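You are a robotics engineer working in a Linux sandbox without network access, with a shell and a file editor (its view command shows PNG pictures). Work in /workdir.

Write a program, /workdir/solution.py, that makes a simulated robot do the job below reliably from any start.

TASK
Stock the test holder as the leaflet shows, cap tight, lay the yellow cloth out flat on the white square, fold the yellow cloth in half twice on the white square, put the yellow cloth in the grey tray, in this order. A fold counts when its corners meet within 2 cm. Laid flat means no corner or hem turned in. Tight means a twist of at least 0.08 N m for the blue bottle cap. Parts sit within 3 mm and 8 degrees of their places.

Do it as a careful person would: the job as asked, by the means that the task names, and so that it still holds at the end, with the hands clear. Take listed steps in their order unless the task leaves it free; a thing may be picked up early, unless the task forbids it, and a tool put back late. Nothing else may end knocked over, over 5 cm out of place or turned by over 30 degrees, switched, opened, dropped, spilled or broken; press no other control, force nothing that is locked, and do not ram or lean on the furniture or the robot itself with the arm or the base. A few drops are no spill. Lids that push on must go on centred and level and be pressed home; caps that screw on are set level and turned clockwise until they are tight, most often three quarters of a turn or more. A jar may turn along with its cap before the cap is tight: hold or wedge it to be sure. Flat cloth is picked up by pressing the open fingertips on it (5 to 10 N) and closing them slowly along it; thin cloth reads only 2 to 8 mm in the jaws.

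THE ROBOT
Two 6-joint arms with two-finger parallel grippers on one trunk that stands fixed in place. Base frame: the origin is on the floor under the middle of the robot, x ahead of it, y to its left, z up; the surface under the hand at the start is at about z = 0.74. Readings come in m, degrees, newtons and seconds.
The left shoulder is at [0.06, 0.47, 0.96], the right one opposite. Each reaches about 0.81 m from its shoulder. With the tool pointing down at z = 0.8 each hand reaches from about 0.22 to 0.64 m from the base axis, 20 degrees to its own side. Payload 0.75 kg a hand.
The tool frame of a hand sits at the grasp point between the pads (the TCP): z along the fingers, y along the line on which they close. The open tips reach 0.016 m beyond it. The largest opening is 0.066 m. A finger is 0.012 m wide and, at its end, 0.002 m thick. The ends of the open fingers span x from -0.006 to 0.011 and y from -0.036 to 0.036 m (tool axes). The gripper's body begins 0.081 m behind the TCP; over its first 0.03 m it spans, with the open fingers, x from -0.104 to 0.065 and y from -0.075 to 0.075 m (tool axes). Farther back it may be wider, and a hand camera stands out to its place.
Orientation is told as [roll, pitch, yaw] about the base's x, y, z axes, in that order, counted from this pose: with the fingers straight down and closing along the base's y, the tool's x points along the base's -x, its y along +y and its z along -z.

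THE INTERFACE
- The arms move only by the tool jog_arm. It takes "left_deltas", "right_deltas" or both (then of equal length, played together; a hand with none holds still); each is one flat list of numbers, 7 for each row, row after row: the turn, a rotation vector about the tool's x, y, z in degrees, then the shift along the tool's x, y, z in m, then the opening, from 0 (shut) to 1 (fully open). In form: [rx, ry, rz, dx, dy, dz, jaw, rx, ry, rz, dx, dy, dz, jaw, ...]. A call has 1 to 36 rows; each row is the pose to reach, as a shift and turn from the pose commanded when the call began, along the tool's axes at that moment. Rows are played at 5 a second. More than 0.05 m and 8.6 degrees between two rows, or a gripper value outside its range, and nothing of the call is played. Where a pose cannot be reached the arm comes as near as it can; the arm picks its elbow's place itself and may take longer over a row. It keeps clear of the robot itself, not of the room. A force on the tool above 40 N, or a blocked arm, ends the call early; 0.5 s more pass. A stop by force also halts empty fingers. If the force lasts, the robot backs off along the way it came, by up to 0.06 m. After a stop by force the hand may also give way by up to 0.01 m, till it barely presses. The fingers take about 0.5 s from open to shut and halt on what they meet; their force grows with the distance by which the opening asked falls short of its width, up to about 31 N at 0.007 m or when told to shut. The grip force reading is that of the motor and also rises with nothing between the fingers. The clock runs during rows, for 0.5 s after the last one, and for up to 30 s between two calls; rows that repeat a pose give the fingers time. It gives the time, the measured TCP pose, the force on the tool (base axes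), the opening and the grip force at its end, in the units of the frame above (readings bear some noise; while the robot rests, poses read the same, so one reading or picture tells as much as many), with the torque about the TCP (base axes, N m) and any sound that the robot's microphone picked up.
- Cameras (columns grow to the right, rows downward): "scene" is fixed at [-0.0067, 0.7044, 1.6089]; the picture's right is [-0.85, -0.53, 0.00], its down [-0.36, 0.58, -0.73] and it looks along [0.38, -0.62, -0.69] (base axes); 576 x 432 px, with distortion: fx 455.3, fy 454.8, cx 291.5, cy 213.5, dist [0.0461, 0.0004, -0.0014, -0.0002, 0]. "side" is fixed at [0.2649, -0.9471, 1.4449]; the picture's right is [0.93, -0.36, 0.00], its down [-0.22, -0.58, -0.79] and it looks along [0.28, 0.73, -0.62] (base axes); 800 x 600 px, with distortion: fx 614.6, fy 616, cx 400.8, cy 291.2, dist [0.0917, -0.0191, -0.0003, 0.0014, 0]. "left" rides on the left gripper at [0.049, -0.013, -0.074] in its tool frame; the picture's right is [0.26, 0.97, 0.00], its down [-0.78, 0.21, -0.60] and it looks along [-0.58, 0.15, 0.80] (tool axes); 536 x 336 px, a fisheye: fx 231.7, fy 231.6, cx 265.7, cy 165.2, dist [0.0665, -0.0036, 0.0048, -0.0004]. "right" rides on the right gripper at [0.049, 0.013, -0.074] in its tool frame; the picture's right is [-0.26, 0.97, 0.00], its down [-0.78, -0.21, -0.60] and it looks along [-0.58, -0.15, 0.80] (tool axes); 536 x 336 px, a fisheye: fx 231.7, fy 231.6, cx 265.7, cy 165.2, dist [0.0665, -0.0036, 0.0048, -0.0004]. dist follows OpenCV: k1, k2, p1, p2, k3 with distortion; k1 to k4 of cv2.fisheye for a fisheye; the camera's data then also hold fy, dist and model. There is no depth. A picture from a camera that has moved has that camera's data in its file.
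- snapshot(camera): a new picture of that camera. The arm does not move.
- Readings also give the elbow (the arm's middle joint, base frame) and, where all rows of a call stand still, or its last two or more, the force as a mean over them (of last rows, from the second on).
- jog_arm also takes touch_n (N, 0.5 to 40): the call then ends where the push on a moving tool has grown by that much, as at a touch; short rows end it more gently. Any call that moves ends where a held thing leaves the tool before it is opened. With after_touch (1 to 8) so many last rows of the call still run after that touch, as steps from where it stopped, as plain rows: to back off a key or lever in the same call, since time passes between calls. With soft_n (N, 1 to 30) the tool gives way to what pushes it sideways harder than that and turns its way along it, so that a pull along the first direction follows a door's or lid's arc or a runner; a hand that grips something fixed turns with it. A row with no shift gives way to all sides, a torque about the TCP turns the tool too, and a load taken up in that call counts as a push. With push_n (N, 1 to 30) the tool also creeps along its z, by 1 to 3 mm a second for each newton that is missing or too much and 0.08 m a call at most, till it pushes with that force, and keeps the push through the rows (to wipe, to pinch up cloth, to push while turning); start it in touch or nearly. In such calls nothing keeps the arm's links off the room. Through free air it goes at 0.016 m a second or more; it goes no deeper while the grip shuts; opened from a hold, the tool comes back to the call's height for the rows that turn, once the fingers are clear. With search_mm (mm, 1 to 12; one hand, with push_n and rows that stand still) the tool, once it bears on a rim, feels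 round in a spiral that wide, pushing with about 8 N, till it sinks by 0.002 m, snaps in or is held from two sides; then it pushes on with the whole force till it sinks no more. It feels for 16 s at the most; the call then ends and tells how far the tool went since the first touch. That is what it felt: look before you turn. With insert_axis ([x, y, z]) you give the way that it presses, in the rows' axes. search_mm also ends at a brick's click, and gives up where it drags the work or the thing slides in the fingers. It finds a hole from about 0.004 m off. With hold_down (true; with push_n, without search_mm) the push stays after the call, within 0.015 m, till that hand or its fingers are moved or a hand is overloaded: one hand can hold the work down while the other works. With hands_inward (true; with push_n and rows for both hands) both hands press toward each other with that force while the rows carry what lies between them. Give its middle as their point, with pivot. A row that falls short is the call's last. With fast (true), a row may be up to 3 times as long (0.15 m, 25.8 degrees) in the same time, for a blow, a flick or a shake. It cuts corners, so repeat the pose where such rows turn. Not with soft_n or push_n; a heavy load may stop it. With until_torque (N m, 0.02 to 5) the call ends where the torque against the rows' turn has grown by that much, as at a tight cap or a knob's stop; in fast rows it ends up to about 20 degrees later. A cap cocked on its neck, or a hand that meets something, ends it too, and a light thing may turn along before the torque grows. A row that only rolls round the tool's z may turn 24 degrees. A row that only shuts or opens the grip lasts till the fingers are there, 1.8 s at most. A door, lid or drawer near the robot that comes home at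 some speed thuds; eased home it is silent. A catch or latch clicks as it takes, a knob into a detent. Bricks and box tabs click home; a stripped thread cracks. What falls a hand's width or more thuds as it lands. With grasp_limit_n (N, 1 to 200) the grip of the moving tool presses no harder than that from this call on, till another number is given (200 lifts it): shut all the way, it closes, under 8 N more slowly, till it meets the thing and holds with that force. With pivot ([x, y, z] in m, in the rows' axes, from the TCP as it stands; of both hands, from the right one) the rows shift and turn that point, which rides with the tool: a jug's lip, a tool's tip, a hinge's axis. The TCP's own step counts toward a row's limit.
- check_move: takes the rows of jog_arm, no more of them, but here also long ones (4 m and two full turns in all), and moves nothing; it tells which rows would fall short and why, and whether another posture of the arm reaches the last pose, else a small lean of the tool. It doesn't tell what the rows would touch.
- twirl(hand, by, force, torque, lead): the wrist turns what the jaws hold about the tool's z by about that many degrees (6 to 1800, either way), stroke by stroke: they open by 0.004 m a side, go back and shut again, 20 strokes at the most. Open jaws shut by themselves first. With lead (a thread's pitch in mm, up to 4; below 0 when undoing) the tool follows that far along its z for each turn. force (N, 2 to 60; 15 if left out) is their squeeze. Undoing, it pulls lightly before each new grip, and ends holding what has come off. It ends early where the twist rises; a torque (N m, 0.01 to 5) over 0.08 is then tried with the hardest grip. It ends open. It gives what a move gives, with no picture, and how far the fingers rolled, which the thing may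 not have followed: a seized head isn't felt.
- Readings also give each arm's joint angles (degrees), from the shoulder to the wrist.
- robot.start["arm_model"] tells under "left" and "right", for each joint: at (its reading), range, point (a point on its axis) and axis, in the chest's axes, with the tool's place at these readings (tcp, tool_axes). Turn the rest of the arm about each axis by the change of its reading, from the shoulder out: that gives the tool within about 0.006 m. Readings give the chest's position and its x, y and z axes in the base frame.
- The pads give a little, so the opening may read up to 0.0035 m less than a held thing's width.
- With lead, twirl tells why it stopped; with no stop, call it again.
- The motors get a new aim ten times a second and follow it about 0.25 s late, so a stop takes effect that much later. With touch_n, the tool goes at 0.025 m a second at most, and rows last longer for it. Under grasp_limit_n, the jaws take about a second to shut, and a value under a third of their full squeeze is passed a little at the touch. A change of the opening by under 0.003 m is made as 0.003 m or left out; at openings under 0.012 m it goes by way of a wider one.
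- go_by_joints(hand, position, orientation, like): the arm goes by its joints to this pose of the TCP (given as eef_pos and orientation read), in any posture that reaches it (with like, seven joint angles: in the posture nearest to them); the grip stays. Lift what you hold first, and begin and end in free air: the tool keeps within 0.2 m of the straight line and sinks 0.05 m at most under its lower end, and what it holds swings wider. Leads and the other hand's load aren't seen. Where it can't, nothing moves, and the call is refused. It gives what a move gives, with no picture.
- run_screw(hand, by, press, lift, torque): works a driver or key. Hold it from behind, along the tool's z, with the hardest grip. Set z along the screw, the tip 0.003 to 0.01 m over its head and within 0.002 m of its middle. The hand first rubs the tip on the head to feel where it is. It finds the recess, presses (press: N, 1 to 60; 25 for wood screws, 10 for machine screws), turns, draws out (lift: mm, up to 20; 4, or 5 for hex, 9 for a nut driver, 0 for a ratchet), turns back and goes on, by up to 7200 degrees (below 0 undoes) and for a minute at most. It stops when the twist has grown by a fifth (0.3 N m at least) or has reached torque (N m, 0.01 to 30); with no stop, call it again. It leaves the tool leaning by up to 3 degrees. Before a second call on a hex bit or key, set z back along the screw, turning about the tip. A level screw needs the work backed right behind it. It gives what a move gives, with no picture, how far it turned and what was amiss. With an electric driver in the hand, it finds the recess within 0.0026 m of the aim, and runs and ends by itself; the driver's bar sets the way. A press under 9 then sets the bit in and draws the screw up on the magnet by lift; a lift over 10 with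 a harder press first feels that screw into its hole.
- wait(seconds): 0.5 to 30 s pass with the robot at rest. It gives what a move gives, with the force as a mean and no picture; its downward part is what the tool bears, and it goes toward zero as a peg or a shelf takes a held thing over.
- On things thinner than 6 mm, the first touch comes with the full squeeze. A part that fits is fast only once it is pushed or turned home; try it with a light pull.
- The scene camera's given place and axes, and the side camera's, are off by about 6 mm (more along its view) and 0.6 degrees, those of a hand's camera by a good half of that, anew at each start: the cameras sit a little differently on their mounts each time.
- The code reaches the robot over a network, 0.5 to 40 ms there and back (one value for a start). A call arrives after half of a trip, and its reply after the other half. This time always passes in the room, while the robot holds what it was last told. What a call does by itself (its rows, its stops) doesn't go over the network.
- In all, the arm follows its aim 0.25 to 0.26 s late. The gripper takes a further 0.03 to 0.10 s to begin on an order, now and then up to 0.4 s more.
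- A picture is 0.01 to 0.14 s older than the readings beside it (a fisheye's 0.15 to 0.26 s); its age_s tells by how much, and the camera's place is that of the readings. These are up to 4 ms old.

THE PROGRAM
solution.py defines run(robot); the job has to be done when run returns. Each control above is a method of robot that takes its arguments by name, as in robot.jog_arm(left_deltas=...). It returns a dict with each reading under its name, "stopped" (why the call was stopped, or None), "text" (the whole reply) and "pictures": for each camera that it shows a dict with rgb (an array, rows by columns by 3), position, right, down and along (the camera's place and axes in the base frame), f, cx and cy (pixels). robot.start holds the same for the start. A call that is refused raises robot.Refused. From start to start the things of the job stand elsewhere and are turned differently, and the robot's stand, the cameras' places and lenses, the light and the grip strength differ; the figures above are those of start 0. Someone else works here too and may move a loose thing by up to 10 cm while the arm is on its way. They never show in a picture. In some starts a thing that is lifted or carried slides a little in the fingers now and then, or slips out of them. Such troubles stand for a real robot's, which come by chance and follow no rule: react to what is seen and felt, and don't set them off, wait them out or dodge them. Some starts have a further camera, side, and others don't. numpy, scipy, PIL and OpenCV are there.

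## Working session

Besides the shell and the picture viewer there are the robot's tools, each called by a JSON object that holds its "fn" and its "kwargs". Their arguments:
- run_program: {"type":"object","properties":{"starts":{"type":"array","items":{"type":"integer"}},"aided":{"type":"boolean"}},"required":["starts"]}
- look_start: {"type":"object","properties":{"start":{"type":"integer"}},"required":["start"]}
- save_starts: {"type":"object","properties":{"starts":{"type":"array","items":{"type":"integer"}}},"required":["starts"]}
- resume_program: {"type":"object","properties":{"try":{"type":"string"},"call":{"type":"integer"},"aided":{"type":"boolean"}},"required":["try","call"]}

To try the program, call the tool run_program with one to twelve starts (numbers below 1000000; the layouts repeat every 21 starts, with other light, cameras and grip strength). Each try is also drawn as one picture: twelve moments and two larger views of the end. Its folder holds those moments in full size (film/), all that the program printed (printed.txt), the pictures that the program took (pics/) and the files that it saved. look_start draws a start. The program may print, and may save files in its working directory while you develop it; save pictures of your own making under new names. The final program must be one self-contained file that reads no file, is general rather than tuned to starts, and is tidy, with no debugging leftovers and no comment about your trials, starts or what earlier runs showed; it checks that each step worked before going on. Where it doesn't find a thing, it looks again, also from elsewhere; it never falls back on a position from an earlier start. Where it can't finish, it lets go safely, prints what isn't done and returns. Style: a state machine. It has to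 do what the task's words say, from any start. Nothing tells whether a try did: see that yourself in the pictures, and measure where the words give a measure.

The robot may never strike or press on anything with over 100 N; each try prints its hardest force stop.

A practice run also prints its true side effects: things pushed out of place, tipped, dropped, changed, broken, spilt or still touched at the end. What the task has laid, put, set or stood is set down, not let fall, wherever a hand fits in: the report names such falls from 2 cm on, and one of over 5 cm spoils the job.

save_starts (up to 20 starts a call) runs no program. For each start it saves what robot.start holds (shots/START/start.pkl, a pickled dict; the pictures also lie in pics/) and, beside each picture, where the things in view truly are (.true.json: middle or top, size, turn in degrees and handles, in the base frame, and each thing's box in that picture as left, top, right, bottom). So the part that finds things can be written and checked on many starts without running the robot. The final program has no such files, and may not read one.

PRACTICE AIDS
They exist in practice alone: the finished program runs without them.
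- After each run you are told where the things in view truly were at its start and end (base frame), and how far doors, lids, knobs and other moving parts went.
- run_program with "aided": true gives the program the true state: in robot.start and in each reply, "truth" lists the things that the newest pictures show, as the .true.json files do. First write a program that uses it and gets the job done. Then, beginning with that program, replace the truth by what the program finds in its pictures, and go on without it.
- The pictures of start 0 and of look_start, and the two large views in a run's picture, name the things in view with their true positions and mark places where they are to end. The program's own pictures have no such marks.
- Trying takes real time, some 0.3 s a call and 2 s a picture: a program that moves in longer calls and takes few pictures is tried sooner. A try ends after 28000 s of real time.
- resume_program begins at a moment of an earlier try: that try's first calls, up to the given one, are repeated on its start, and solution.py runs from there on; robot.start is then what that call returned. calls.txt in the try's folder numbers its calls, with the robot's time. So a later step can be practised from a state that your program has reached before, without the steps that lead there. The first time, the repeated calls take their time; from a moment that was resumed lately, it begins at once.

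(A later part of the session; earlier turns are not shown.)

```bash
cd /workdir; ls; wc -l src/*.py exp/*.py tools/*.py; cat src/a_geometry.py src/b_arm.py
```

```text
cal
exp
lib.py
pics
runs
shots
solution.py
src
start0
tools
view
   160 src/a_geometry.py
   282 src/b_arm.py
   237 src/c_views.py
   194 src/d_shapes.py
   269 src/e_scene.py
   155 src/f_room.py
   123 src/g_parts.py
   186 src/h_stock.py
    47 exp/e1.py
    13 exp/e2.py
    29 exp/e3.py
    33 exp/e4.py
    23 exp/e5.py
    28 exp/e6.py
    23 exp/rec.py
    30 exp/ses.py
     8 tools/build.py
    19 tools/cl.py
    47 tools/dev.py
    41 tools/fitkin.py
    33 tools/geo.py
    14 tools/holds.py
    21 tools/holdtest.py
    31 tools/kin.py
    14 tools/mont.py
    14 tools/plot.py
    84 tools/sfm.py
    26 tools/stiff.py
    14 tools/track.py
  2198 total
import functools
import itertools

import cv2
import numpy as np
from scipy import ndimage, optimize, sparse

cv2.setNumThreads(1)

HANDS = ("left", "right")
UP = np.array([0.0, 0.0, 1.0])
TOOL_DOWN = np.diag([-1.0, 1.0, -1.0])


class Failed(Exception):
    """A step that did not work out."""


class Moved(Failed):
    """Something is not where it was last seen."""


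# ---------------------------------------------------------------- geometry

def norm(v):
    return np.linalg.norm(v, axis=-1)


def unit(v):
    v = np.asarray(v, float)
    return v / (norm(v)[..., None] + 1e-12)


def skew(v):
    x, y, z = np.moveaxis(np.asarray(v, float), -1, 0)
    o = np.zeros_like(x)
    return np.stack([np.stack([o, -z, y], -1), np.stack([z, o, -x], -1), np.stack([-y, x, o], -1)], -2)


def rotation(vector):
    return cv2.Rodrigues(np.asarray(vector, float).reshape(3, 1))[0]


def turn_of(R):
    """The rotation vector of a rotation matrix."""
    v = np.array([R[2, 1] - R[1, 2], R[0, 2] - R[2, 0], R[1, 0] - R[0, 1]]) / 2
    s, c = norm(v), (np.trace(R) - 1) / 2
    if c < -0.99:
        return cv2.Rodrigues(R)[0].ravel()
    return v * (np.arctan2(s, c) / s if s > 1e-12 else 1.0)


def about(axis, degrees):
    return rotation(np.eye(3)["xyz".index(axis)] * np.radians(degrees))


def nearest_rotation(M):
    u, _, vt = np.linalg.svd(M)
    return u @ vt


def tool_axes(heading, lean=0.0, roll=0.0):
    """Fingers down, leaning out by `lean` toward `heading`, rolled about themselves (degrees)."""
    return about("z", heading) @ about("y", -lean) @ about("z", roll) @ TOOL_DOWN


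def from_angles(angles):
    return about("z", angles[2]) @ about("y", angles[1]) @ about("x", angles[0]) @ TOOL_DOWN


def to_angles(R):
    M = R @ TOOL_DOWN
    return np.degrees([np.arctan2(M[2, 1], M[2, 2]), -np.arcsin(np.clip(M[2, 0], -1, 1)), np.arctan2(M[1, 0], M[0, 0])])


def heading_of(v):
    return float(np.degrees(np.arctan2(v[1], v[0])))


def toward(heading):
    return np.array([np.cos(np.radians(heading)), np.sin(np.radians(heading)), 0.0])


def wrap(degrees):
    return (degrees + 180) % 360 - 180


def angle_between(a, b):
    return float(np.degrees(np.arccos(np.clip(unit(a) @ unit(b), -1, 1))))


def at_height(xy, z):
    xy = np.asarray(xy, float)[..., :2]
    return np.concatenate([xy, np.broadcast_to(z, xy.shape[:-1])[..., None]], -1)


def ramp(value, low, high):
    """0 at `low`, 1 at `high`, straight in between."""
    return np.clip((value - low) / (high - low), 0, 1)


def frame_around(axis):
    """Three axes, as columns, of which the third is the given one."""
    side = unit(np.cross(UP, axis)) if abs(axis[2]) < 0.9 else unit(np.cross(axis, [1.0, 0.0, 0.0]))
    return np.stack([side, np.cross(axis, side), axis], 1)


def circle(count):
    angles = np.arange(count) * 2 * np.pi / count
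    return np.stack([np.cos(angles), np.sin(angles), 0 * angles], 1)


def sample(image, uv):
    """Bilinear values of an image at pixel positions of any shape."""
    flat = np.nan_to_num(np.asarray(uv, np.float32).reshape(-1, 2), nan=-9.0)
    count = len(flat)
    grid = np.resize(flat, (count // 1000 + 1, 1000, 2)) if count else np.zeros((1, 1, 2), np.float32)
    values = cv2.remap(image, grid, None, cv2.INTER_LINEAR, borderMode=cv2.BORDER_CONSTANT, borderValue=0)
    return values.reshape((-1,) + image.shape[2:])[:count].reshape(np.shape(uv)[:-1] + image.shape[2:])


class Lens:
    """Maps between directions in a camera's own axes and its pixels."""

    def __init__(self, picture):
        self.focal = np.array([picture["f"], picture.get("fy", picture["f"])])
        self.centre = np.array([picture["cx"], picture["cy"]])
        self.k = np.r_[picture.get("dist", []), np.zeros(5)][:5]
        self.fisheye = picture.get("model") == "fisheye"

    def distort(self, xy):
        k, (x, y) = self.k, np.moveaxis(xy, -1, 0)
        r2 = np.minimum(x * x + y * y, 2.0)
        s = 1 + r2 * (k[0] + r2 * (k[1] + r2 * k[4]))
        return np.stack([x * s + 2 * k[2] * x * y + k[3] * (r2 + 2 * x * x),
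                         y * s + k[2] * (r2 + 2 * y * y) + 2 * k[3] * x * y], -1)

    def spread(self, angle):
        k, a2 = self.k, np.minimum(angle * angle, 2.5)
        return angle * (1 + a2 * (k[0] + a2 * (k[1] + a2 * (k[2] + a2 * k[3]))))

    def pixels(self, X):
        if self.fisheye:
            r = np.hypot(X[..., 0], X[..., 1]) + 1e-12
            xy = X[..., :2] * (self.spread(np.arctan2(r, X[..., 2])) / r)[..., None]
        else:
            xy = self.distort(X[..., :2] / np.maximum(X[..., 2:], 1e-3))
        return xy * self.focal + self.centre

    def directions(self, uv):
        xy = (np.asarray(uv, float) - self.centre) / self.focal
        if self.fisheye:
            r, angles = norm(xy) + 1e-12, np.linspace(0, 1.6, 800)
            angle = np.interp(r, self.spread(angles), angles)
            return np.concatenate([xy * (np.sin(angle) / r)[..., None], np.cos(angle)[..., None]], -1)
        ideal = xy.copy()
        for _ in range(8):
            ideal += xy - self.distort(ideal)
        return unit(at_height(ideal, 1.0))


# ---------------------------------------------------------------- arms

# A finger at some places along the tool's z: its span in x, and its inner and outer face beyond the opening.
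FINGER = 0.001 * np.array([[-80, -24, 24, 7.0, 26.0], [-52, -28, 29, 6.5, 26.0], [-36, -21, 20, 5.0, 23.5],
                           [10, -2.5, 9, 0.5, 4.0], [16, -0.5, 8, 0.0, 2.0]]).T


def finger_distance(X, opening):
    """Roughly how far points, in tool axes, lie from the fingers."""
    x, y, z = X[..., 0], np.abs(X[..., 1]) - opening / 2, X[..., 2]
    low, high, inner, outer = (np.interp(z, FINGER[0], column) for column in FINGER[1:])
    return np.maximum.reduce([low - x, x - high, inner - y, y - outer, z - FINGER[0, -1]])


def hand_points(opening):
    """Points all over a hand, in tool axes, and the room that each should keep."""
    fingers = [[x, side * (y + opening / 2), z] for z in (0.016, 0.01, 0.002, -0.008, -0.02, -0.036, -0.052, -0.07)
               for low, high, *faces in [[np.interp(z, FINGER[0], column) for column in FINGER[1:]]]
               for x in np.linspace(low, high, 4) for y in faces for side in (-1, 1)]
    blocks = [((-25, 25), range(-75, 76, 25), (-78, -103)), ((40, 65), (-25, 0, 25), (-70, -97)),
              ((-108, -85, -60), (-28, 0, 28), (-98, -140)), ((-38, 0, 38), (-38, 0, 38), (-140, -200))]
    body = 0.001 * np.array([point for block in blocks for point in itertools.product(*block)])
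    return np.vstack([fingers, body]), np.r_[np.zeros(len(fingers)), np.full(len(body), 0.008)]


class Chain:
    """The kinematics of one arm, as its motors tell them."""

    USED = [0, 1, 3, 4, 5, 6]
    MASSES = np.array([0.79, 0.32, 0.41, 0.12, 0.6])

    def __init__(self, model, chest, chest_axes):
        self.zero = np.radians(np.array(model["at"])[self.USED])
        self.limits = np.radians(np.array(model["range"])[self.USED])
        self.points = np.array(model["point"])[self.USED] @ chest_axes + chest
        self.axes = unit(np.array(model["axis"])[self.USED] @ chest_axes)
        self.tcp = np.array(model["tcp"]) @ chest_axes + chest
        self.tool = nearest_rotation((np.array(model["tool_axes"]) @ chest_axes).T)
        self.shoulder = self.points[1]

    def frames(self, q):
        R, t, axes, points = np.eye(3), np.zeros(3), np.empty((6, 3)), np.empty((6, 3))
        for j in range(6):
            axes[j], points[j] = R @ self.axes[j], R @ self.points[j] + t
            R = R @ rotation(self.axes[j] * (q[j] - self.zero[j]))
            t = points[j] - R @ self.points[j]
        return R @ self.tcp + t, R @ self.tool, axes, points

    def pose(self, q):
        return self.frames(q)[:2]

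    def jacobian(self, q, point=None):
        p, _, axes, points = self.frames(q)
        return np.vstack([np.cross(axes, (p if point is None else point) - points).T, axes.T])

    def posture(self, p, R):
        """Joint angles with the elbow up and the wrist bent down that come near a pose."""
        wrist = p - R[:, 2] * norm(self.tcp - self.points[4])
        span = wrist - self.shoulder
        upper, fore = self.points[2] - self.shoulder, self.points[4] - self.points[2]
        a, b, c = norm(upper), norm(fore), norm(span)
        if not abs(a - b) + 0.1 < c < a + b - 0.002:
            return None
        out = unit(at_height(upper + fore, 0.0))
        slope = lambda v: np.arctan2(v[2], v @ out)
        upper_slope = np.arcsin(span[2] / c) + np.arccos((a * a + c * c - b * b) / (2 * a * c))
        fore_slope = np.arcsin(span[2] / c) - np.arccos((b * b + c * c - a * a) / (2 * b * c))
        q = self.zero.copy()
        q[0] += np.radians(wrap(heading_of(span) - heading_of(out))) * np.sign(self.axes[0, 2])
        q[1] += slope(upper) - upper_slope
        q[2] += slope(fore) - fore_slope - (slope(upper) - upper_slope)
        q[3:] = 0.0
        _, straight, axes, _ = self.frames(q)
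        forward, across = straight[:, 2], axes[4]
        bend = np.cross(forward, R[:, 2])
        q[4] = np.arctan2(norm(bend), forward @ R[:, 2])
        q[3] = np.arctan2(np.cross(across, bend) @ axes[3], across @ bend)
        _, unrolled, axes, _ = self.frames(q)
        q[5] = np.arctan2(np.cross(unrolled[:, 0], R[:, 0]) @ axes[5], unrolled[:, 0] @ R[:, 0])
        return q

    def weight_torque(self, q):
        _, R, axes, points = self.frames(q)
        middles = np.vstack([(points[1:5] + points[2:6]) / 2, points[5] + R @ [-0.015, 0.0, 0.01]])
        return np.array([axes[j] @ np.cross(middles[j - 1:] - points[j], -9.81 * UP).T @ self.MASSES[j - 1:]
                         for j in (1, 2)])


class Arm:
    """One arm. Poses are true poses: the calibrated joint offsets, sag and friction are allowed for."""

    STEP, STEP_DEGREES = 0.04, 7.5
    MAX_OPENING = 0.066
    GIVE = np.radians([0.55, 0.3, 0.25, 1.2, 1.2, 5.7])

    def __init__(self, robot, hand):
        start = robot.start
        self.robot, self.hand = robot, hand
        self.chain = Chain(start["arm_model"][hand], np.array(start["chest position"]), np.array(start["chest axes"]))
        self.offsets = np.zeros(6)
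        self.jaw = 1.0
        self.read(start, astray=True)

    def read(self, reply, astray=False):
        """Take in a reply; `astray` tells that the call has left the commanded pose unknown."""
        self.reply = reply
        self.opening, self.squeeze = reply[self.hand + "_opening"], reply[self.hand + "_gripper_force"]
        self.force = np.array(reply.get(self.hand + "_mean force", reply[self.hand + "_wrist_force"]))
        q = np.radians(np.array(reply[self.hand + "_joint angles"])[Chain.USED])
        p, R = self.chain.pose(q)
        weights = np.array([1, 1, 1, 0.15, 0.15, 0.15])
        J = self.chain.jacobian(q) * weights[:, None]
        miss = np.r_[reply[self.hand + "_eef_pos"] - p, turn_of(from_angles(reply[self.hand + "_orientation"]) @ R.T)] * weights
        self.q = q + np.linalg.solve(J.T @ J + 0.15 ** 2 * np.eye(6), J.T @ miss)
        if astray or reply.get("stopped"):
            self.command, self.astray = self.q - self.lag(self.q, 0), True

    @property
    def pose(self):
        return self.chain.pose(self.q + self.offsets)

    def joints_for(self, p, R, margin=3.0):
        """Motor angles for a true pose, or None where it is out of reach."""
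        q = self.chain.posture(np.asarray(p, float), R)
        if q is None:
            return None
        q = q - self.offsets
        low, high = np.maximum(self.chain.limits[:, 0], np.radians([-180, -180, 11, -123, 7, -180])), self.chain.limits[:, 1]
        return q if min((q - low).min(), (high - q).min(), np.radians(123) - q[3]) > np.radians(margin) else None

    def strain(self, q):
        """A cost for postures near the ends of the arm's range."""
        elbow, twist, bend, roll = np.abs(np.degrees(q[2:]))
        return ramp(elbow, 45, 14) + ramp(bend, 30, 10) + 0.4 * ramp(twist, 20, 120) + 0.3 * ramp(roll, 0, 180) ** 2

    def heading_to(self, point):
        return heading_of(np.asarray(point)[:2] - self.chain.shoulder[:2])

    def distance_to(self, point):
        return norm(np.asarray(point)[..., :2] - self.chain.shoulder[:2])

    def lag(self, q, direction):
        """How far the joints rest from their command after moving in a direction (-1 to 1 for each)."""
        shoulder, elbow = self.chain.weight_torque(q)
        sag = np.array([0.0, 0.171 * shoulder, 0.163 * elbow, 0.0, 0.03, 0.0])
        friction = np.array([0.26, 0.101 * abs(shoulder), 0.40, 0.10, 0.08, 0.32])
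        return np.radians(sag - friction * direction)

    def commands_for(self, path):
        """Joint commands that lead along a path of motor angles."""
        commands, before, middle = [], self.q, self.lag(self.q, 0)
        direction = np.clip((self.q - self.command - middle) / (self.lag(self.q, 1) - middle), -1, 1)
        for q in path:
            direction = np.clip(direction + (q - before) / np.radians(0.06), -1, 1)
            commands.append(q - self.lag(q, direction))
            before = q
        return commands

    def command_to_push(self, q, force):
        """The joint command with which the tool, held up at some motor angles, pushes with a force."""
        torque = np.asarray(force) @ self.chain.jacobian(q)[:3]
        return q - self.lag(q, np.clip(torque / 0.3, -1, 1)) + self.GIVE * torque

    def swing(self, q):
        """Go by the joints, through free air; the commanded pose is known afterwards."""
        command = q - self.lag(q, np.clip((q - self.q) / np.radians(0.06), -1, 1))
        p, R = self.chain.pose(command)
        try:
            reply = self.robot.go_by_joints(hand=self.hand, position=p.tolist(), orientation=to_angles(R).tolist(),
                                            like=np.insert(np.degrees(command), 2, 0.0).tolist())
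        except self.robot.Refused as refusal:
            raise Failed(f"the {self.hand} arm finds no way ({refusal})")
        self.command, self.astray = command, False
        self.read(reply)

    def rows_for(self, commands, jaws):
        p0, R0 = self.chain.pose(self.command)
        rows = []
        for command, jaw in zip(commands, jaws):
            p, R = self.chain.pose(command)
            rows += [*np.degrees(turn_of(R0.T @ R)), *(R0.T @ (p - p0)), jaw]
        return [float(v) for v in rows]

    def rows_needed(self, poses, step, start=None):
        """How many rows each straight line through some poses takes."""
        poses = [start or self.pose] + list(poses)
        return [int(np.ceil(max(norm(p1 - p0) / step, np.degrees(norm(turn_of(R1 @ R0.T))) / self.STEP_DEGREES, 1e-6)))
                for (p0, R0), (p1, R1) in zip(poses, poses[1:])]

    def path_through(self, poses, counts=None, start=None):
        """Motor angles along straight lines through true poses, or None where one is out of reach."""
        path, (p0, R0) = [], start or self.pose
        for (p1, R1), count in zip(poses, self.rows_needed(poses, self.STEP, start) if counts is None else counts):
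            turn = turn_of(R1 @ R0.T)
            for s in np.arange(1, count + 1) / count:
                path.append(self.joints_for(p0 + (p1 - p0) * s, rotation(turn * s) @ R0, margin=-2.0))
            p0, R0 = p1, R1
        if any(q is None for q in path) or np.abs(np.diff([path[0]] + path, axis=0)).max() > 0.6:
            return None
        return path

    def move(self, poses, **options):
        return move({self: poses}, **options)

    def shift(self, vector, **options):
        p, R = self.pose
        return self.move([(p + vector, R)], **options)

    def bear(self, q, force):
        """Push with a force on what holds the tool up at some motor angles; without force, come to rest there."""
        return play({self: [self.command_to_push(q, force)]})

    def roll(self, degrees):
        """Turn the last joint alone, clockwise as seen from the wrist. Gives the twist that it then reads."""
        count = int(np.ceil(abs(degrees) / 20))
        commands = [self.command + np.eye(6)[5] * np.radians(degrees) * (k + 1) / count for k in range(count)]
        reply = self.robot.jog_arm(**{self.hand + "_deltas": self.rows_for(commands, [self.jaw] * count)})
        self.command = commands[-1]
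        self.read(reply)
        return -np.array(reply[self.hand + "_torque"]) @ self.pose[1][:, 2]

    def aim(self, own, goal, within=0.0004):
        """Bring a point that rides with the tool over a goal, by the wrist alone, whose joints stick least."""
        for _ in range(3):
            p, R = self.pose
            miss = (goal - p - R @ own)[:2]
            if norm(miss) < within:
                break
            J = self.chain.jacobian(self.q + self.offsets, p + R @ own)[:2, 3:5]
            change = np.zeros(6)
            change[3:5] = np.linalg.solve(J.T @ J + 0.015 ** 2 * np.eye(2), J.T @ miss)
            slack = self.commands_for([self.q + change])[0] - self.command
            play({self: [self.command + np.where(change * slack > change ** 2, slack, change) * (change != 0)]})

    def grip(self, opening, rows=1, **options):
        """Set the fingers to an opening in metres, evenly over some rows."""
        jaws = np.linspace(self.jaw, np.clip(opening / self.MAX_OPENING, 0, 1), rows + 1)[1:]
        deltas = [v for jaw in jaws for v in [0.0] * 6 + [float(jaw)]]
        self.jaw = float(jaws[-1])
        self.read(self.robot.jog_arm(**{self.hand + "_deltas": deltas}, **options), astray="push_n" in options)

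    def press(self, force, rows=3, **options):
        """Creep straight down until the tool pushes with a force."""
        self.grip(self.jaw * self.MAX_OPENING, rows, push_n=force, **options)

    def pause(self, seconds=0.5):
        self.read(self.robot.wait(seconds=seconds))


def play(commands, opening=None, **options):
    """Run joint commands of one arm, or of both side by side; tells whether nothing stopped them."""
    arms = list(commands)
    given = np.array([[arm.command] + list(commands[arm]) for arm in arms]).swapaxes(0, 1)
    rows = []
    for before, after in zip(given, given[1:]):
        count = max(arm.rows_needed([arm.chain.pose(b)], 0.045, arm.chain.pose(a))[0] for arm, a, b in zip(arms, before, after))
        rows += [before + (after - before) * (k + 1) / count for k in range(count)]
    jaws = [np.linspace(arm.jaw, arm.jaw if opening is None else min(opening / arm.MAX_OPENING, 1), len(rows) + 1)[1:] for arm in arms]
    for k in range(0, len(rows), 36):
        part = np.array(rows[k:k + 36])
        reply = arms[0].robot.jog_arm(**{arm.hand + "_deltas": arm.rows_for(part[:, n], jaws[n][k:k + 36])
                                         for n, arm in enumerate(arms)}, **options)
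        for n, arm in enumerate(arms):
            arm.command, arm.jaw = part[-1, n], float(jaws[n][k:k + 36][-1])
            arm.read(reply, astray="push_n" in options)
        if reply["stopped"]:
            return False
    return True


def move(ways, step=Arm.STEP, rest=0, **options):
    """Lead one hand, or both side by side, along straight lines through true poses."""
    counts = np.max([arm.rows_needed(poses, step) for arm, poses in ways.items()], axis=0)
    commands = {}
    for arm, poses in ways.items():
        path = arm.path_through(poses, counts)
        if path is None:
            raise Failed(f"the {arm.hand} hand has no straight way to {np.round(poses[-1][0], 3)}")
        commands[arm] = arm.commands_for(path + path[-1:] * rest)
    return play(commands, **options)
```

```bash
cd /workdir; cat src/c_views.py src/d_shapes.py
```

```text
# ---------------------------------------------------------------- cameras and their calibration

def picture_axes(picture):
    return nearest_rotation(np.stack([picture["right"], picture["down"], picture["along"]], 1))


class Estimate:
    """Named groups of unknowns with one joint covariance."""

    def __init__(self):
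        self.x, self.cov, self.slots = np.zeros(0), np.zeros((0, 0)), {}

    def add(self, name, values, sigmas):
        if name not in self.slots:
            self.slots[name] = np.arange(len(values)) + len(self.x)
            self.x, self.cov = np.r_[self.x, values], np.pad(self.cov, (0, len(values)))
        slot = self.slots[name]
        self.x[slot], self.cov[slot], self.cov[:, slot] = values, 0.0, 0.0
        self.cov[slot, slot] = np.square(sigmas)

    def __getitem__(self, name):
        return self.x[self.slots[name]]

    def __contains__(self, name):
        return name in self.slots


class Camera:
    """A hand's camera: its lens, its place on the hand, and what the fingers hide from it."""

    BENCH = np.array([72.0, 128.0, 92.0])

    def __init__(self, arm, picture, estimate):
        self.arm, self.estimate, self.lens = arm, estimate, Lens(picture)
        p, R = arm.pose
        self.told = R.T @ picture_axes(picture), R.T @ (picture["position"] - p)
        self.gains = np.ones(3)
        rows, columns = picture["rgb"].shape[:2]
        self.size = columns, rows
        estimate.add(arm.hand + " joints", np.zeros(6), np.radians([0.7, 0.7, 0.7, 3.0, 3.0, 3.0]))
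        estimate.add(arm.hand + " camera", np.zeros(6), [0.005] * 3 + [0.003] * 3)

    @property
    def mount(self):
        own = self.estimate[self.arm.hand + " camera"]
        return rotation(own[:3]) @ self.told[0], self.told[1] + own[3:]

    def sight_depth(self, opening):
        """For each pixel, how far the camera sees before a finger is in the way."""
        R, t = self.mount
        margin = 0.001 + 1.5 * np.sqrt(np.diag(self.estimate.cov)[self.estimate.slots[self.arm.hand + " camera"][4]])
        u, v = np.meshgrid(np.arange(1, self.size[0], 3), np.arange(1, self.size[1], 3))
        rays = self.lens.directions(np.stack([u, v], -1))
        depth = np.where(rays[..., 2] > 0.42, 9.0, 0.0).astype(np.float32)
        rays = rays @ R.T
        for reach in np.arange(0.125, 0.012, -0.003):
            depth[(finger_distance(t + rays * reach, opening) < margin) & (depth > 0)] = reach
        depth = cv2.resize(depth, None, fx=3, fy=3, interpolation=cv2.INTER_NEAREST)
        depth = cv2.erode(depth, np.ones((3, 3), np.uint8))[:self.size[1], :self.size[0]]
        depth[:2] = depth[-2:] = depth[:, :2] = depth[:, -2:] = 0
        return depth

    def balance(self, rgb):
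        """Colour gains that give the green bench top its usual colour."""
        red, green, blue = np.moveaxis(rgb[::3, ::3].astype(float), -1, 0)
        bench = (green > 1.35 * red) & (green > 1.15 * blue) & (green > 35)
        if bench.sum() > 400:
            self.gains = self.BENCH / np.median(rgb[::3, ::3][bench], axis=0)
        return self.gains.astype(np.float32)


class View:
    """A picture of a hand's camera, and where that camera truly stood according to the estimate."""

    def __init__(self, camera, picture):
        arm = camera.arm
        self.camera, self.lens, self.opening = camera, camera.lens, arm.opening
        self.rgb = np.ascontiguousarray(picture["rgb"])
        self.gains = camera.balance(self.rgb)
        self.slip = np.zeros(6)
        R = picture_axes(picture) @ camera.told[0].T
        q = arm.chain.posture(picture["position"] - R @ camera.told[1], R)
        self.q = (q + arm.q) / 2 if q is not None and np.abs(q - arm.q).max() < 0.006 else arm.q.copy()
        self.locate()

    def locate(self):
        """Work out the camera's pose and how it depends on the estimate (turn first, then shift)."""
        estimate, arm, mount = self.camera.estimate, self.camera.arm, self.camera.mount
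        q = self.q + estimate[arm.hand + " joints"]
        p, axes = arm.chain.pose(q)
        R, t = axes @ mount[0], p + axes @ mount[1]
        J = arm.chain.jacobian(q, t)[[3, 4, 5, 0, 1, 2]]
        self.gain = np.zeros((6, len(estimate.x)))
        self.gain[:, estimate.slots[arm.hand + " joints"]] = J
        self.gain[:, estimate.slots[arm.hand + " camera"]] = np.kron(np.eye(2), axes)
        self.play = np.diag(np.square([2e-4] * 3 + [1e-4] * 3)) + J @ J.T * np.radians(0.04) ** 2
        self.R, self.t = rotation(self.slip[:3]) @ R, t + self.slip[3:]
        axes = self.R @ mount[0].T
        self.tool = self.t - axes @ mount[1], axes

    def depth(self):
        return self.camera.sight_depth(self.opening)

    @property
    def clear(self):
        return self.depth > 1

    def pixels(self, X):
        return self.lens.pixels((np.asarray(X) - self.t) @ self.R)

    def sees(self, X, uv=None):
        return sample(self.depth, self.pixels(X) if uv is None else uv) > norm(X - self.t) - 0.002

    def colours(self, uv):
        return sample(self.rgb, uv).astype(np.float32) * self.gains

    def rays(self, uv):
        return self.lens.directions(uv) @ self.R.T


def spot_features(view):
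    points, descriptors = cv2.SIFT_create(1200, contrastThreshold=0.012).detectAndCompute(
        cv2.cvtColor(view.rgb, cv2.COLOR_RGB2GRAY), view.clear.astype(np.uint8))
    if len(points) < 3:
        return np.tile(UP, (3, 1)), np.zeros((3, 128), np.float32)
    uv = np.array([point.pt for point in points]) - 0.25
    return view.lens.directions(uv), np.sqrt(descriptors / descriptors.sum(1, keepdims=True))


def pair_features(first, second):
    """Mutually nearest descriptors of two pictures, and how clearly each pair stands out."""
    likeness = first[1] @ second[1].T
    rows, best = np.arange(len(likeness)), likeness.argmax(1)
    mutual = likeness.argmax(0)[best] == rows
    top = likeness[rows, best]
    likeness[rows, best] = -1
    ratio = np.sqrt(np.maximum(1 - top, 0) / np.maximum(1 - likeness.max(1), 1e-6))
    keep = mutual & (ratio < 0.9)
    return rows[keep], best[keep], ratio[keep]


def chain_features(views, features, pairs, slack, clearness):
    """Join the pairs that agree with the cameras' poses into tracks: (track, view, direction) for each sighting."""
    first = np.cumsum([0] + [len(f[0]) for f in features])
    links = [np.zeros((0, 2), int)]
    for (i, j), (a, b, ratio) in pairs.items():
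        ray_a, ray_b = features[i][0][a], features[j][0][b]
        plane = unit(np.cross(views[j].t - views[i].t, ray_a @ views[i].R.T))
        good = (ratio < clearness) & (np.abs(np.sum(plane * (ray_b @ views[j].R.T), 1)) < slack)
        good &= (ray_a[:, 2] > 0.3) & (ray_b[:, 2] > 0.3)
        if slack > 0.02 and good.sum() >= 10:
            _, agree = cv2.findEssentialMat(ray_a[good, :2] / ray_a[good, 2:], ray_b[good, :2] / ray_b[good, 2:],
                                            np.eye(3), cv2.RANSAC, 0.99, 0.004, 300)
            good[good] = False if agree is None else agree[:, 0] > 0
        if good.sum() >= (10 if slack > 0.02 else 4):
            links.append(np.stack([first[i] + a[good], first[j] + b[good]], 1))
    links = np.vstack(links)
    graph = sparse.coo_matrix((np.ones(len(links)), links.T), shape=(first[-1],) * 2)
    track = sparse.csgraph.connected_components(graph, directed=False)[1]
    view = np.repeat(np.arange(len(views)), np.diff(first))
    seen = np.zeros((track.max() + 1, len(views)), int)
    np.add.at(seen, (track, view), 1)
    keep = ((seen.max(1) == 1) & (seen.sum(1) >= 2))[track]
    return np.unique(track[keep], return_inverse=True)[1], view[keep], np.vstack([f[0] for f in features])[keep]


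def adjust_bundle(estimate, prior, views, track, seen_by, directions, tolerance):
    """Fit the estimate to tracks of features. Returns how many sightings agree in each view."""
    def sightings():
        R, t = np.array([v.R for v in views]), np.array([v.t for v in views])
        return np.einsum("nij,nj->ni", R[seen_by], directions), t[seen_by]

    def per_track(values):
        total = np.zeros((track.max() + 1,) + values.shape[1:])
        np.add.at(total, track, values)
        return total

    if len(track) < 50:
        return np.zeros(len(views), int)
    rays, origins = sightings()
    across = np.eye(3) - rays[:, :, None] * rays[:, None, :]
    A = per_track(across) + 1e-9 * np.eye(3)
    points = np.linalg.solve(A, per_track(across @ origins[:, :, None]))[..., 0]
    usable = (np.linalg.eigvalsh(A)[:, 0] > 0.01) & (np.abs(points - [0.65, 0.0, 0.88]) < [0.45, 1.1, 0.22]).all(1)
    keep = usable[track]
    if keep.sum() < 50:
        return np.zeros(len(views), int)
    track, seen_by, directions = np.unique(track[keep], return_inverse=True)[1], seen_by[keep], directions[keep]
    points, count, n = points[usable], len(views), len(estimate.x)
    focal, information = views[0].lens.focal[0], np.linalg.inv(prior[1])
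    for step in range(16):
        rays, origins = sightings()
        distance = norm(points[track] - origins)[:, None]
        u = (points[track] - origins) / distance
        miss = (u - rays) * focal
        weight = 1 / (1 + (norm(miss) / max(0.5, tolerance * 0.7 ** step)) ** 2) / 0.45 ** 2
        by_point = (np.eye(3) - u[:, :, None] * u[:, None, :]) / distance[:, :, None] * focal
        by_pose = np.concatenate([skew(rays) * focal, -by_point], 2)
        point_t, pose_t = (J.transpose(0, 2, 1) * weight[:, None, None] for J in (by_point, by_pose))
        V = np.linalg.inv(per_track(point_t @ by_point) + 100 * np.eye(3))
        pull = per_track(point_t @ miss[:, :, None])
        W = np.zeros((len(points), count, 6, 3))
        W[track, seen_by] = pose_t @ by_point
        W = W.reshape(len(points), 6 * count, 3)
        WV = (W @ V).transpose(1, 0, 2).reshape(6 * count, -1)
        S, g = -WV @ W.transpose(1, 0, 2).reshape(6 * count, -1).T, -WV @ pull.ravel()
        P, b = np.zeros((n + 6 * count,) * 2), np.zeros(n + 6 * count)
        P[:n, :n], b[:n] = information, information @ (estimate.x - prior[0])
        for k, view in enumerate(views):
            mine, block, own = seen_by == k, slice(6 * k, 6 * k + 6), slice(n + 6 * k, n + 6 * k + 6)
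            S[block, block] += (pose_t[mine] @ by_pose[mine]).sum(0)
            g[block] += (pose_t[mine] @ miss[mine, :, None]).sum(0)[:, 0]
            P[own, own] = np.linalg.inv(view.play)
            b[own] = P[own, own] @ view.slip
        M = np.hstack([np.vstack([v.gain for v in views]), np.eye(6 * count)])
        covariance = np.linalg.inv(M.T @ S @ M + P)
        change = -covariance @ (M.T @ g + b)
        points = points - (V @ (pull + W.transpose(0, 2, 1) @ (M @ change)[:, None]))[..., 0]
        estimate.x, estimate.cov = estimate.x + change[:n], covariance[:n, :n]
        for k, view in enumerate(views):
            view.slip = view.slip + change[n + 6 * k:n + 6 * k + 6]
            view.locate()
    return np.bincount(seen_by[norm(miss) < 1.0], minlength=count)


def calibrate(estimate, views):
    """Find the joint offsets and camera mounts from what the hand cameras' pictures have in common."""
    prior = estimate.x.copy(), estimate.cov.copy()
    features = [spot_features(view) for view in views]
    pairs = {(i, j): pair_features(features[i], features[j])
             for i, j in itertools.combinations(range(len(views)), 2) if norm(views[i].t - views[j].t) < 0.5}
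    for slack, clearness, tolerance in ((0.2, 0.8, 20.0), (0.012, 0.85, 3.0), (0.005, 0.9, 1.0)):
        agreeing = adjust_bundle(estimate, prior, views, *chain_features(views, features, pairs, slack, clearness), tolerance)
    return agreeing



# ---------------------------------------------------------------- colours and shapes

def likeness(colour, rgb):
    """How much balanced colours look like a named one, from 0 to 1."""
    red, green, blue = np.moveaxis(np.log(rgb + 8), -1, 0)
    r, b, light = red - green, blue - green, green - np.log(136.0)
    neutral = lambda: ramp(r, -0.42, -0.25) * ramp(r, 0.4, 0.25) * ramp(b, -0.42, -0.28) * ramp(b, 0.35, 0.2)
    return {
        "bench": lambda: ramp(r, -0.22, -0.36) * ramp(b, 0.0, -0.12) * ramp(b, -0.62, -0.48) * ramp(light, -1.2, -0.9),
        "green": lambda: ramp(r, -0.5, -0.75) * ramp(b, -0.2, -0.4),
        "yellow": lambda: ramp(r, -0.45, -0.25) * ramp(r, 0.5, 0.35) * ramp(b - r, -0.1, -0.3),
        "orange": lambda: ramp(r, 0.2, 0.4),
        "blue": lambda: ramp(b, 0.1, 0.3) * ramp(r, -0.1, -0.3),
        "white": lambda: neutral() * ramp(light, -0.9, -0.5),
        "black": lambda: ramp(r, -0.4, -0.25) * ramp(b, 0.35, 0.2) * ramp(light, -0.6, -0.9),
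        "glass": lambda: ramp(b, -0.2, -0.08) * ramp(b, 0.35, 0.2) * ramp(light, -0.7, -0.4),
    }[colour]()


class Shape:
    """A turned shape. Each node of its outline, from the foot's middle round to the top's middle,
    is a height and a radius in mm and the colour from there to the next node."""

    def __init__(self, name, nodes):
        self.name = name
        self.heights, self.radii = 0.001 * np.array([node[:2] for node in nodes], float).T
        self.colours = [node[2] for node in nodes[:-1]]
        self.length, self.radius = self.heights.max(), self.radii.max()
        bends = np.abs(np.diff(np.arctan2(np.diff(self.heights), np.diff(self.radii))))
        self.rings = [k + 1 for k, bend in enumerate(bends) if bend > 0.6 or self.colours[k] != self.colours[k + 1]]

    def radius_at(self, height):
        return np.interp(height, np.maximum.accumulate(self.heights[1:-1]), self.radii[1:-1])

    def stretches(self):
        nodes = np.stack([self.heights, self.radii], 1)
        return zip(nodes, nodes[1:], self.colours)

    def skin(self):
        """Points on the surface, their normals and their colours."""
        points, normals, colours = [], [], []
        for (h0, r0), (h1, r1), colour in self.stretches():
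            span = np.hypot(h1 - h0, r1 - r0)
            count = int(np.ceil(span / 0.012)) if colour and span > 0.004 else 0
            for s in (np.arange(count) + 0.5) / max(count, 1):
                points.append(circle(8) * (r0 + (r1 - r0) * s) + UP * (h0 + (h1 - h0) * s))
                normals.append((circle(8) * (h1 - h0) - UP * (r1 - r0)) / span)
                colours += [colour] * 8
        return np.vstack(points), np.vstack(normals), np.array(colours)


class Body:
    """A turned shape somewhere in the room."""

    def __init__(self, shape, foot, axis=UP):
        self.shape, self.foot, self.axis = shape, np.array(foot, float), unit(axis)

    def at(self, height):
        return self.foot + self.axis * height

    @property
    def middle(self):
        return self.at(self.shape.length / 2)

    def moved(self, p, R):
        return Body(self.shape, p + R @ self.foot, R @ self.axis)

    def seen_from(self, p, R):
        return self.moved(-R.T @ p, R.T)

    def distance(self, X):
        """Roughly how far points lie outside the body; below 0 inside."""
        height = (X - self.foot) @ self.axis
        out = norm(X - self.foot - height[..., None] * self.axis) - self.shape.radius_at(height)
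        beyond = np.maximum(-height, height - self.shape.length)
        return np.minimum(np.maximum(out, beyond), 0) + np.hypot(np.maximum(out, 0), np.maximum(beyond, 0))

    def edges(self, eye):
        """Points on the lines that the body shows from there, and the lines' directions."""
        shape, frame = self.shape, frame_around(self.axis)
        x, y, level = (eye - self.foot) @ frame
        points, tangents = [], []
        for h, r in zip(shape.heights[shape.rings], shape.radii[shape.rings]):
            ring = circle(int(8 + r * 1500))
            points.append(ring * r + UP * h)
            tangents.append(np.cross(UP, ring))
        for (h0, r0), (h1, r1), _ in shape.stretches():
            cosine = (r0 + (r1 - r0) / (h1 - h0) * (level - h0)) / np.hypot(x, y) if h1 - h0 > 0.003 else 1
            count = int((h1 - h0) / 0.002)
            for angle in np.arccos(cosine) * np.array([-1, 1]) if abs(cosine) < 0.95 else []:
                out = toward(np.degrees(np.arctan2(y, x) + angle))
                line = out * (r1 - r0) + UP * (h1 - h0)
                points.append(out * r0 + UP * h0 + np.outer((np.arange(count) + 0.5) / count, line))
                tangents.append(np.tile(unit(line), (count, 1)))
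        return self.foot + np.vstack(points) @ frame.T, np.vstack(tangents) @ frame.T


def in_sight(view, points, bodies):
    """Which points neither a finger nor one of some bodies hides."""
    seen = view.sees(points)
    steps = np.r_[0.001:0.01:0.002, 0.01:0.12:0.004]
    along = points[:, None] + unit(view.t - points)[:, None] * steps[:, None]
    for body in bodies:
        if norm(body.middle - points).min() < 0.15:
            seen &= body.distance(along).min(1) > -0.0003
    return seen


def find_lines(view, points, tangents, reach, width=None):
    """Look across lines of a model for edges in the picture, or for bright stripes of a given width.
    Gives where they were found, the direction across, and how clear each is."""
    uv = view.pixels(points)
    along = unit(view.pixels(points + 1e-4 * tangents) - uv)
    across = np.stack([-along[:, 1], along[:, 0]], 1)
    offsets = np.linspace(-reach, reach, 2 * int(np.ceil(reach / 0.5)) + 1)
    spots = uv[:, None] + across[:, None] * offsets[:, None]

    def colour(shift):
        return sum(view.colours(spots + (across * np.reshape(shift, (-1, 1)) + along * k)[:, None]) for k in (-1, 0, 1)) / 3

    if width is None:
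        half = max(0.9, reach / 5)
        strength = norm(colour(half) - colour(-half))
    else:
        shifted = view.pixels(points + width * np.cross(UP, tangents))
        half = np.maximum(0.8 * np.abs(np.sum((shifted - uv) * across, 1)), 1.3)
        first, second, middle = (colour(k * half)[..., 0] for k in (-1, 1, 0))
        third = (colour(0.3 * half)[..., 0] + colour(-0.3 * half)[..., 0] + middle) / 3
        strength = 2 * np.sqrt(np.maximum(third - first, 0) * np.maximum(third - second, 0))
    peak = (strength[:, 1:-1] >= strength[:, :-2]) & (strength[:, 1:-1] > strength[:, 2:])
    best = 1 + np.argmax(peak * strength[:, 1:-1] * np.exp(-(offsets[1:-1] / reach) ** 2), 1)
    before, top, after = (strength[np.arange(len(uv)), best + k] for k in (-1, 0, 1))
    offset = offsets[best] + (offsets[1] - offsets[0]) * np.clip((after - before) / (2 * (2 * top - before - after) + 1e-6), -0.5, 0.5)
    return uv + across * offset[:, None], across, peak.any(1) * ramp(top, 5, 30)


def fit_motion(views, lines, centre, freedoms, reaches=(0.006, 0.003, 0.0015, 0.001)):
    """The small motion about a centre that lays a model's lines on those in the pictures.
    `lines(view, p, R)` gives groups of points, tangents and stripe width for the model so moved, and each row
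    of `freedoms` is a likely turn and shift. Gives the motion and the share of the lines that were met."""
    freedoms, amounts = np.array(freedoms, float), np.zeros(len(freedoms))
    p, R, met = np.zeros(3), np.eye(3), 0.0
    for reach in reaches:
        rows = [np.zeros((0, len(freedoms) + 3))]
        for view in views:
            scale = view.lens.focal[0] / norm(centre - view.t)
            for points, tangents, width in lines(view, p, R):
                if len(points):
                    found, across, clear = find_lines(view, points, tangents, max(reach * scale, 1.6), width)
                    uv = view.pixels(points)
                    moves = np.cross(freedoms[:, None, :3], points - centre) + freedoms[:, None, 3:]
                    slopes = np.sum((view.pixels(points + 0.01 * moves) - uv) * across, -1).T / 0.01
                    miss = np.sum((found - uv) * across, 1) + slopes @ amounts
                    rows.append(np.column_stack([slopes, miss, clear, np.full(len(uv), max(reach * scale / 3, 0.6))]))
        rows = np.vstack(rows)
        slopes, (miss, clear, spread) = rows[:, :-3], rows[:, -3:].T
        for _ in range(5):
            weight = clear / (1 + ((miss - slopes @ amounts) / spread) ** 2) / (2 * spread) ** 2
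            amounts = np.linalg.solve(slopes.T * weight @ slopes + np.eye(len(freedoms)), slopes.T * weight @ miss)
        R = rotation(amounts @ freedoms[:, :3])
        p = centre + amounts @ freedoms[:, 3:] - R @ centre
        met = np.sum((clear > 0.1) & (np.abs(miss - slopes @ amounts) < 1.0)) / (len(miss) + 10)
    return p, R, met


def shifts(*vectors):
    return [np.r_[0.0, 0.0, 0.0, vector] for vector in vectors]


def turns(*vectors):
    return [np.r_[np.radians(vector), 0.0, 0.0, 0.0] for vector in vectors]


def fit_body(views, body, centre, freedoms, others=(), **options):
    """A body moved to where its edges lie in the pictures, and how well they agree."""
    def lines(view, p, R):
        moved = body.moved(p, R)
        points, tangents = moved.edges(view.t)
        seen = in_sight(view, points, [moved, *others])
        return [(points[seen], tangents[seen], None)]

    p, R, met = fit_motion(views, lines, centre, freedoms, **options)
    return body.moved(p, R), met


BOTTLE = Shape("bottle", [(0, 0, "white"), (0, 17, "white"), (22.5, 17, "blue"), (44.5, 17, "white"), (50.5, 17, "white"),
                          (59.5, 8.5, "white"), (70, 8.3, "white"), (70, 0)])
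CAP = Shape("cap", [(0, 0, None), (0, 9.5, "blue"), (0, 12.4, "blue"), (14.7, 12.4, "blue"), (14.7, 0)])
LOUPE = Shape("loupe", [(0, 0, None), (0, 13.8, "black"), (14, 13.8, "black"), (23, 11, "black"), (29.4, 11.2, None),
                        (29.4, 8.8, "glass"), (29.4, 0)])
BRUSH = Shape("brush", [(0, 0, "orange"), (0, 4.8, "orange"), (70, 4.8, "white"), (82, 4, "black"), (96, 4.8, "black"), (96, 0)])
CELL = Shape("cell", [(0, 0, None), (0, 7, "green"), (35, 7, "yellow"), (49, 7, "yellow"), (49, 0)])
```

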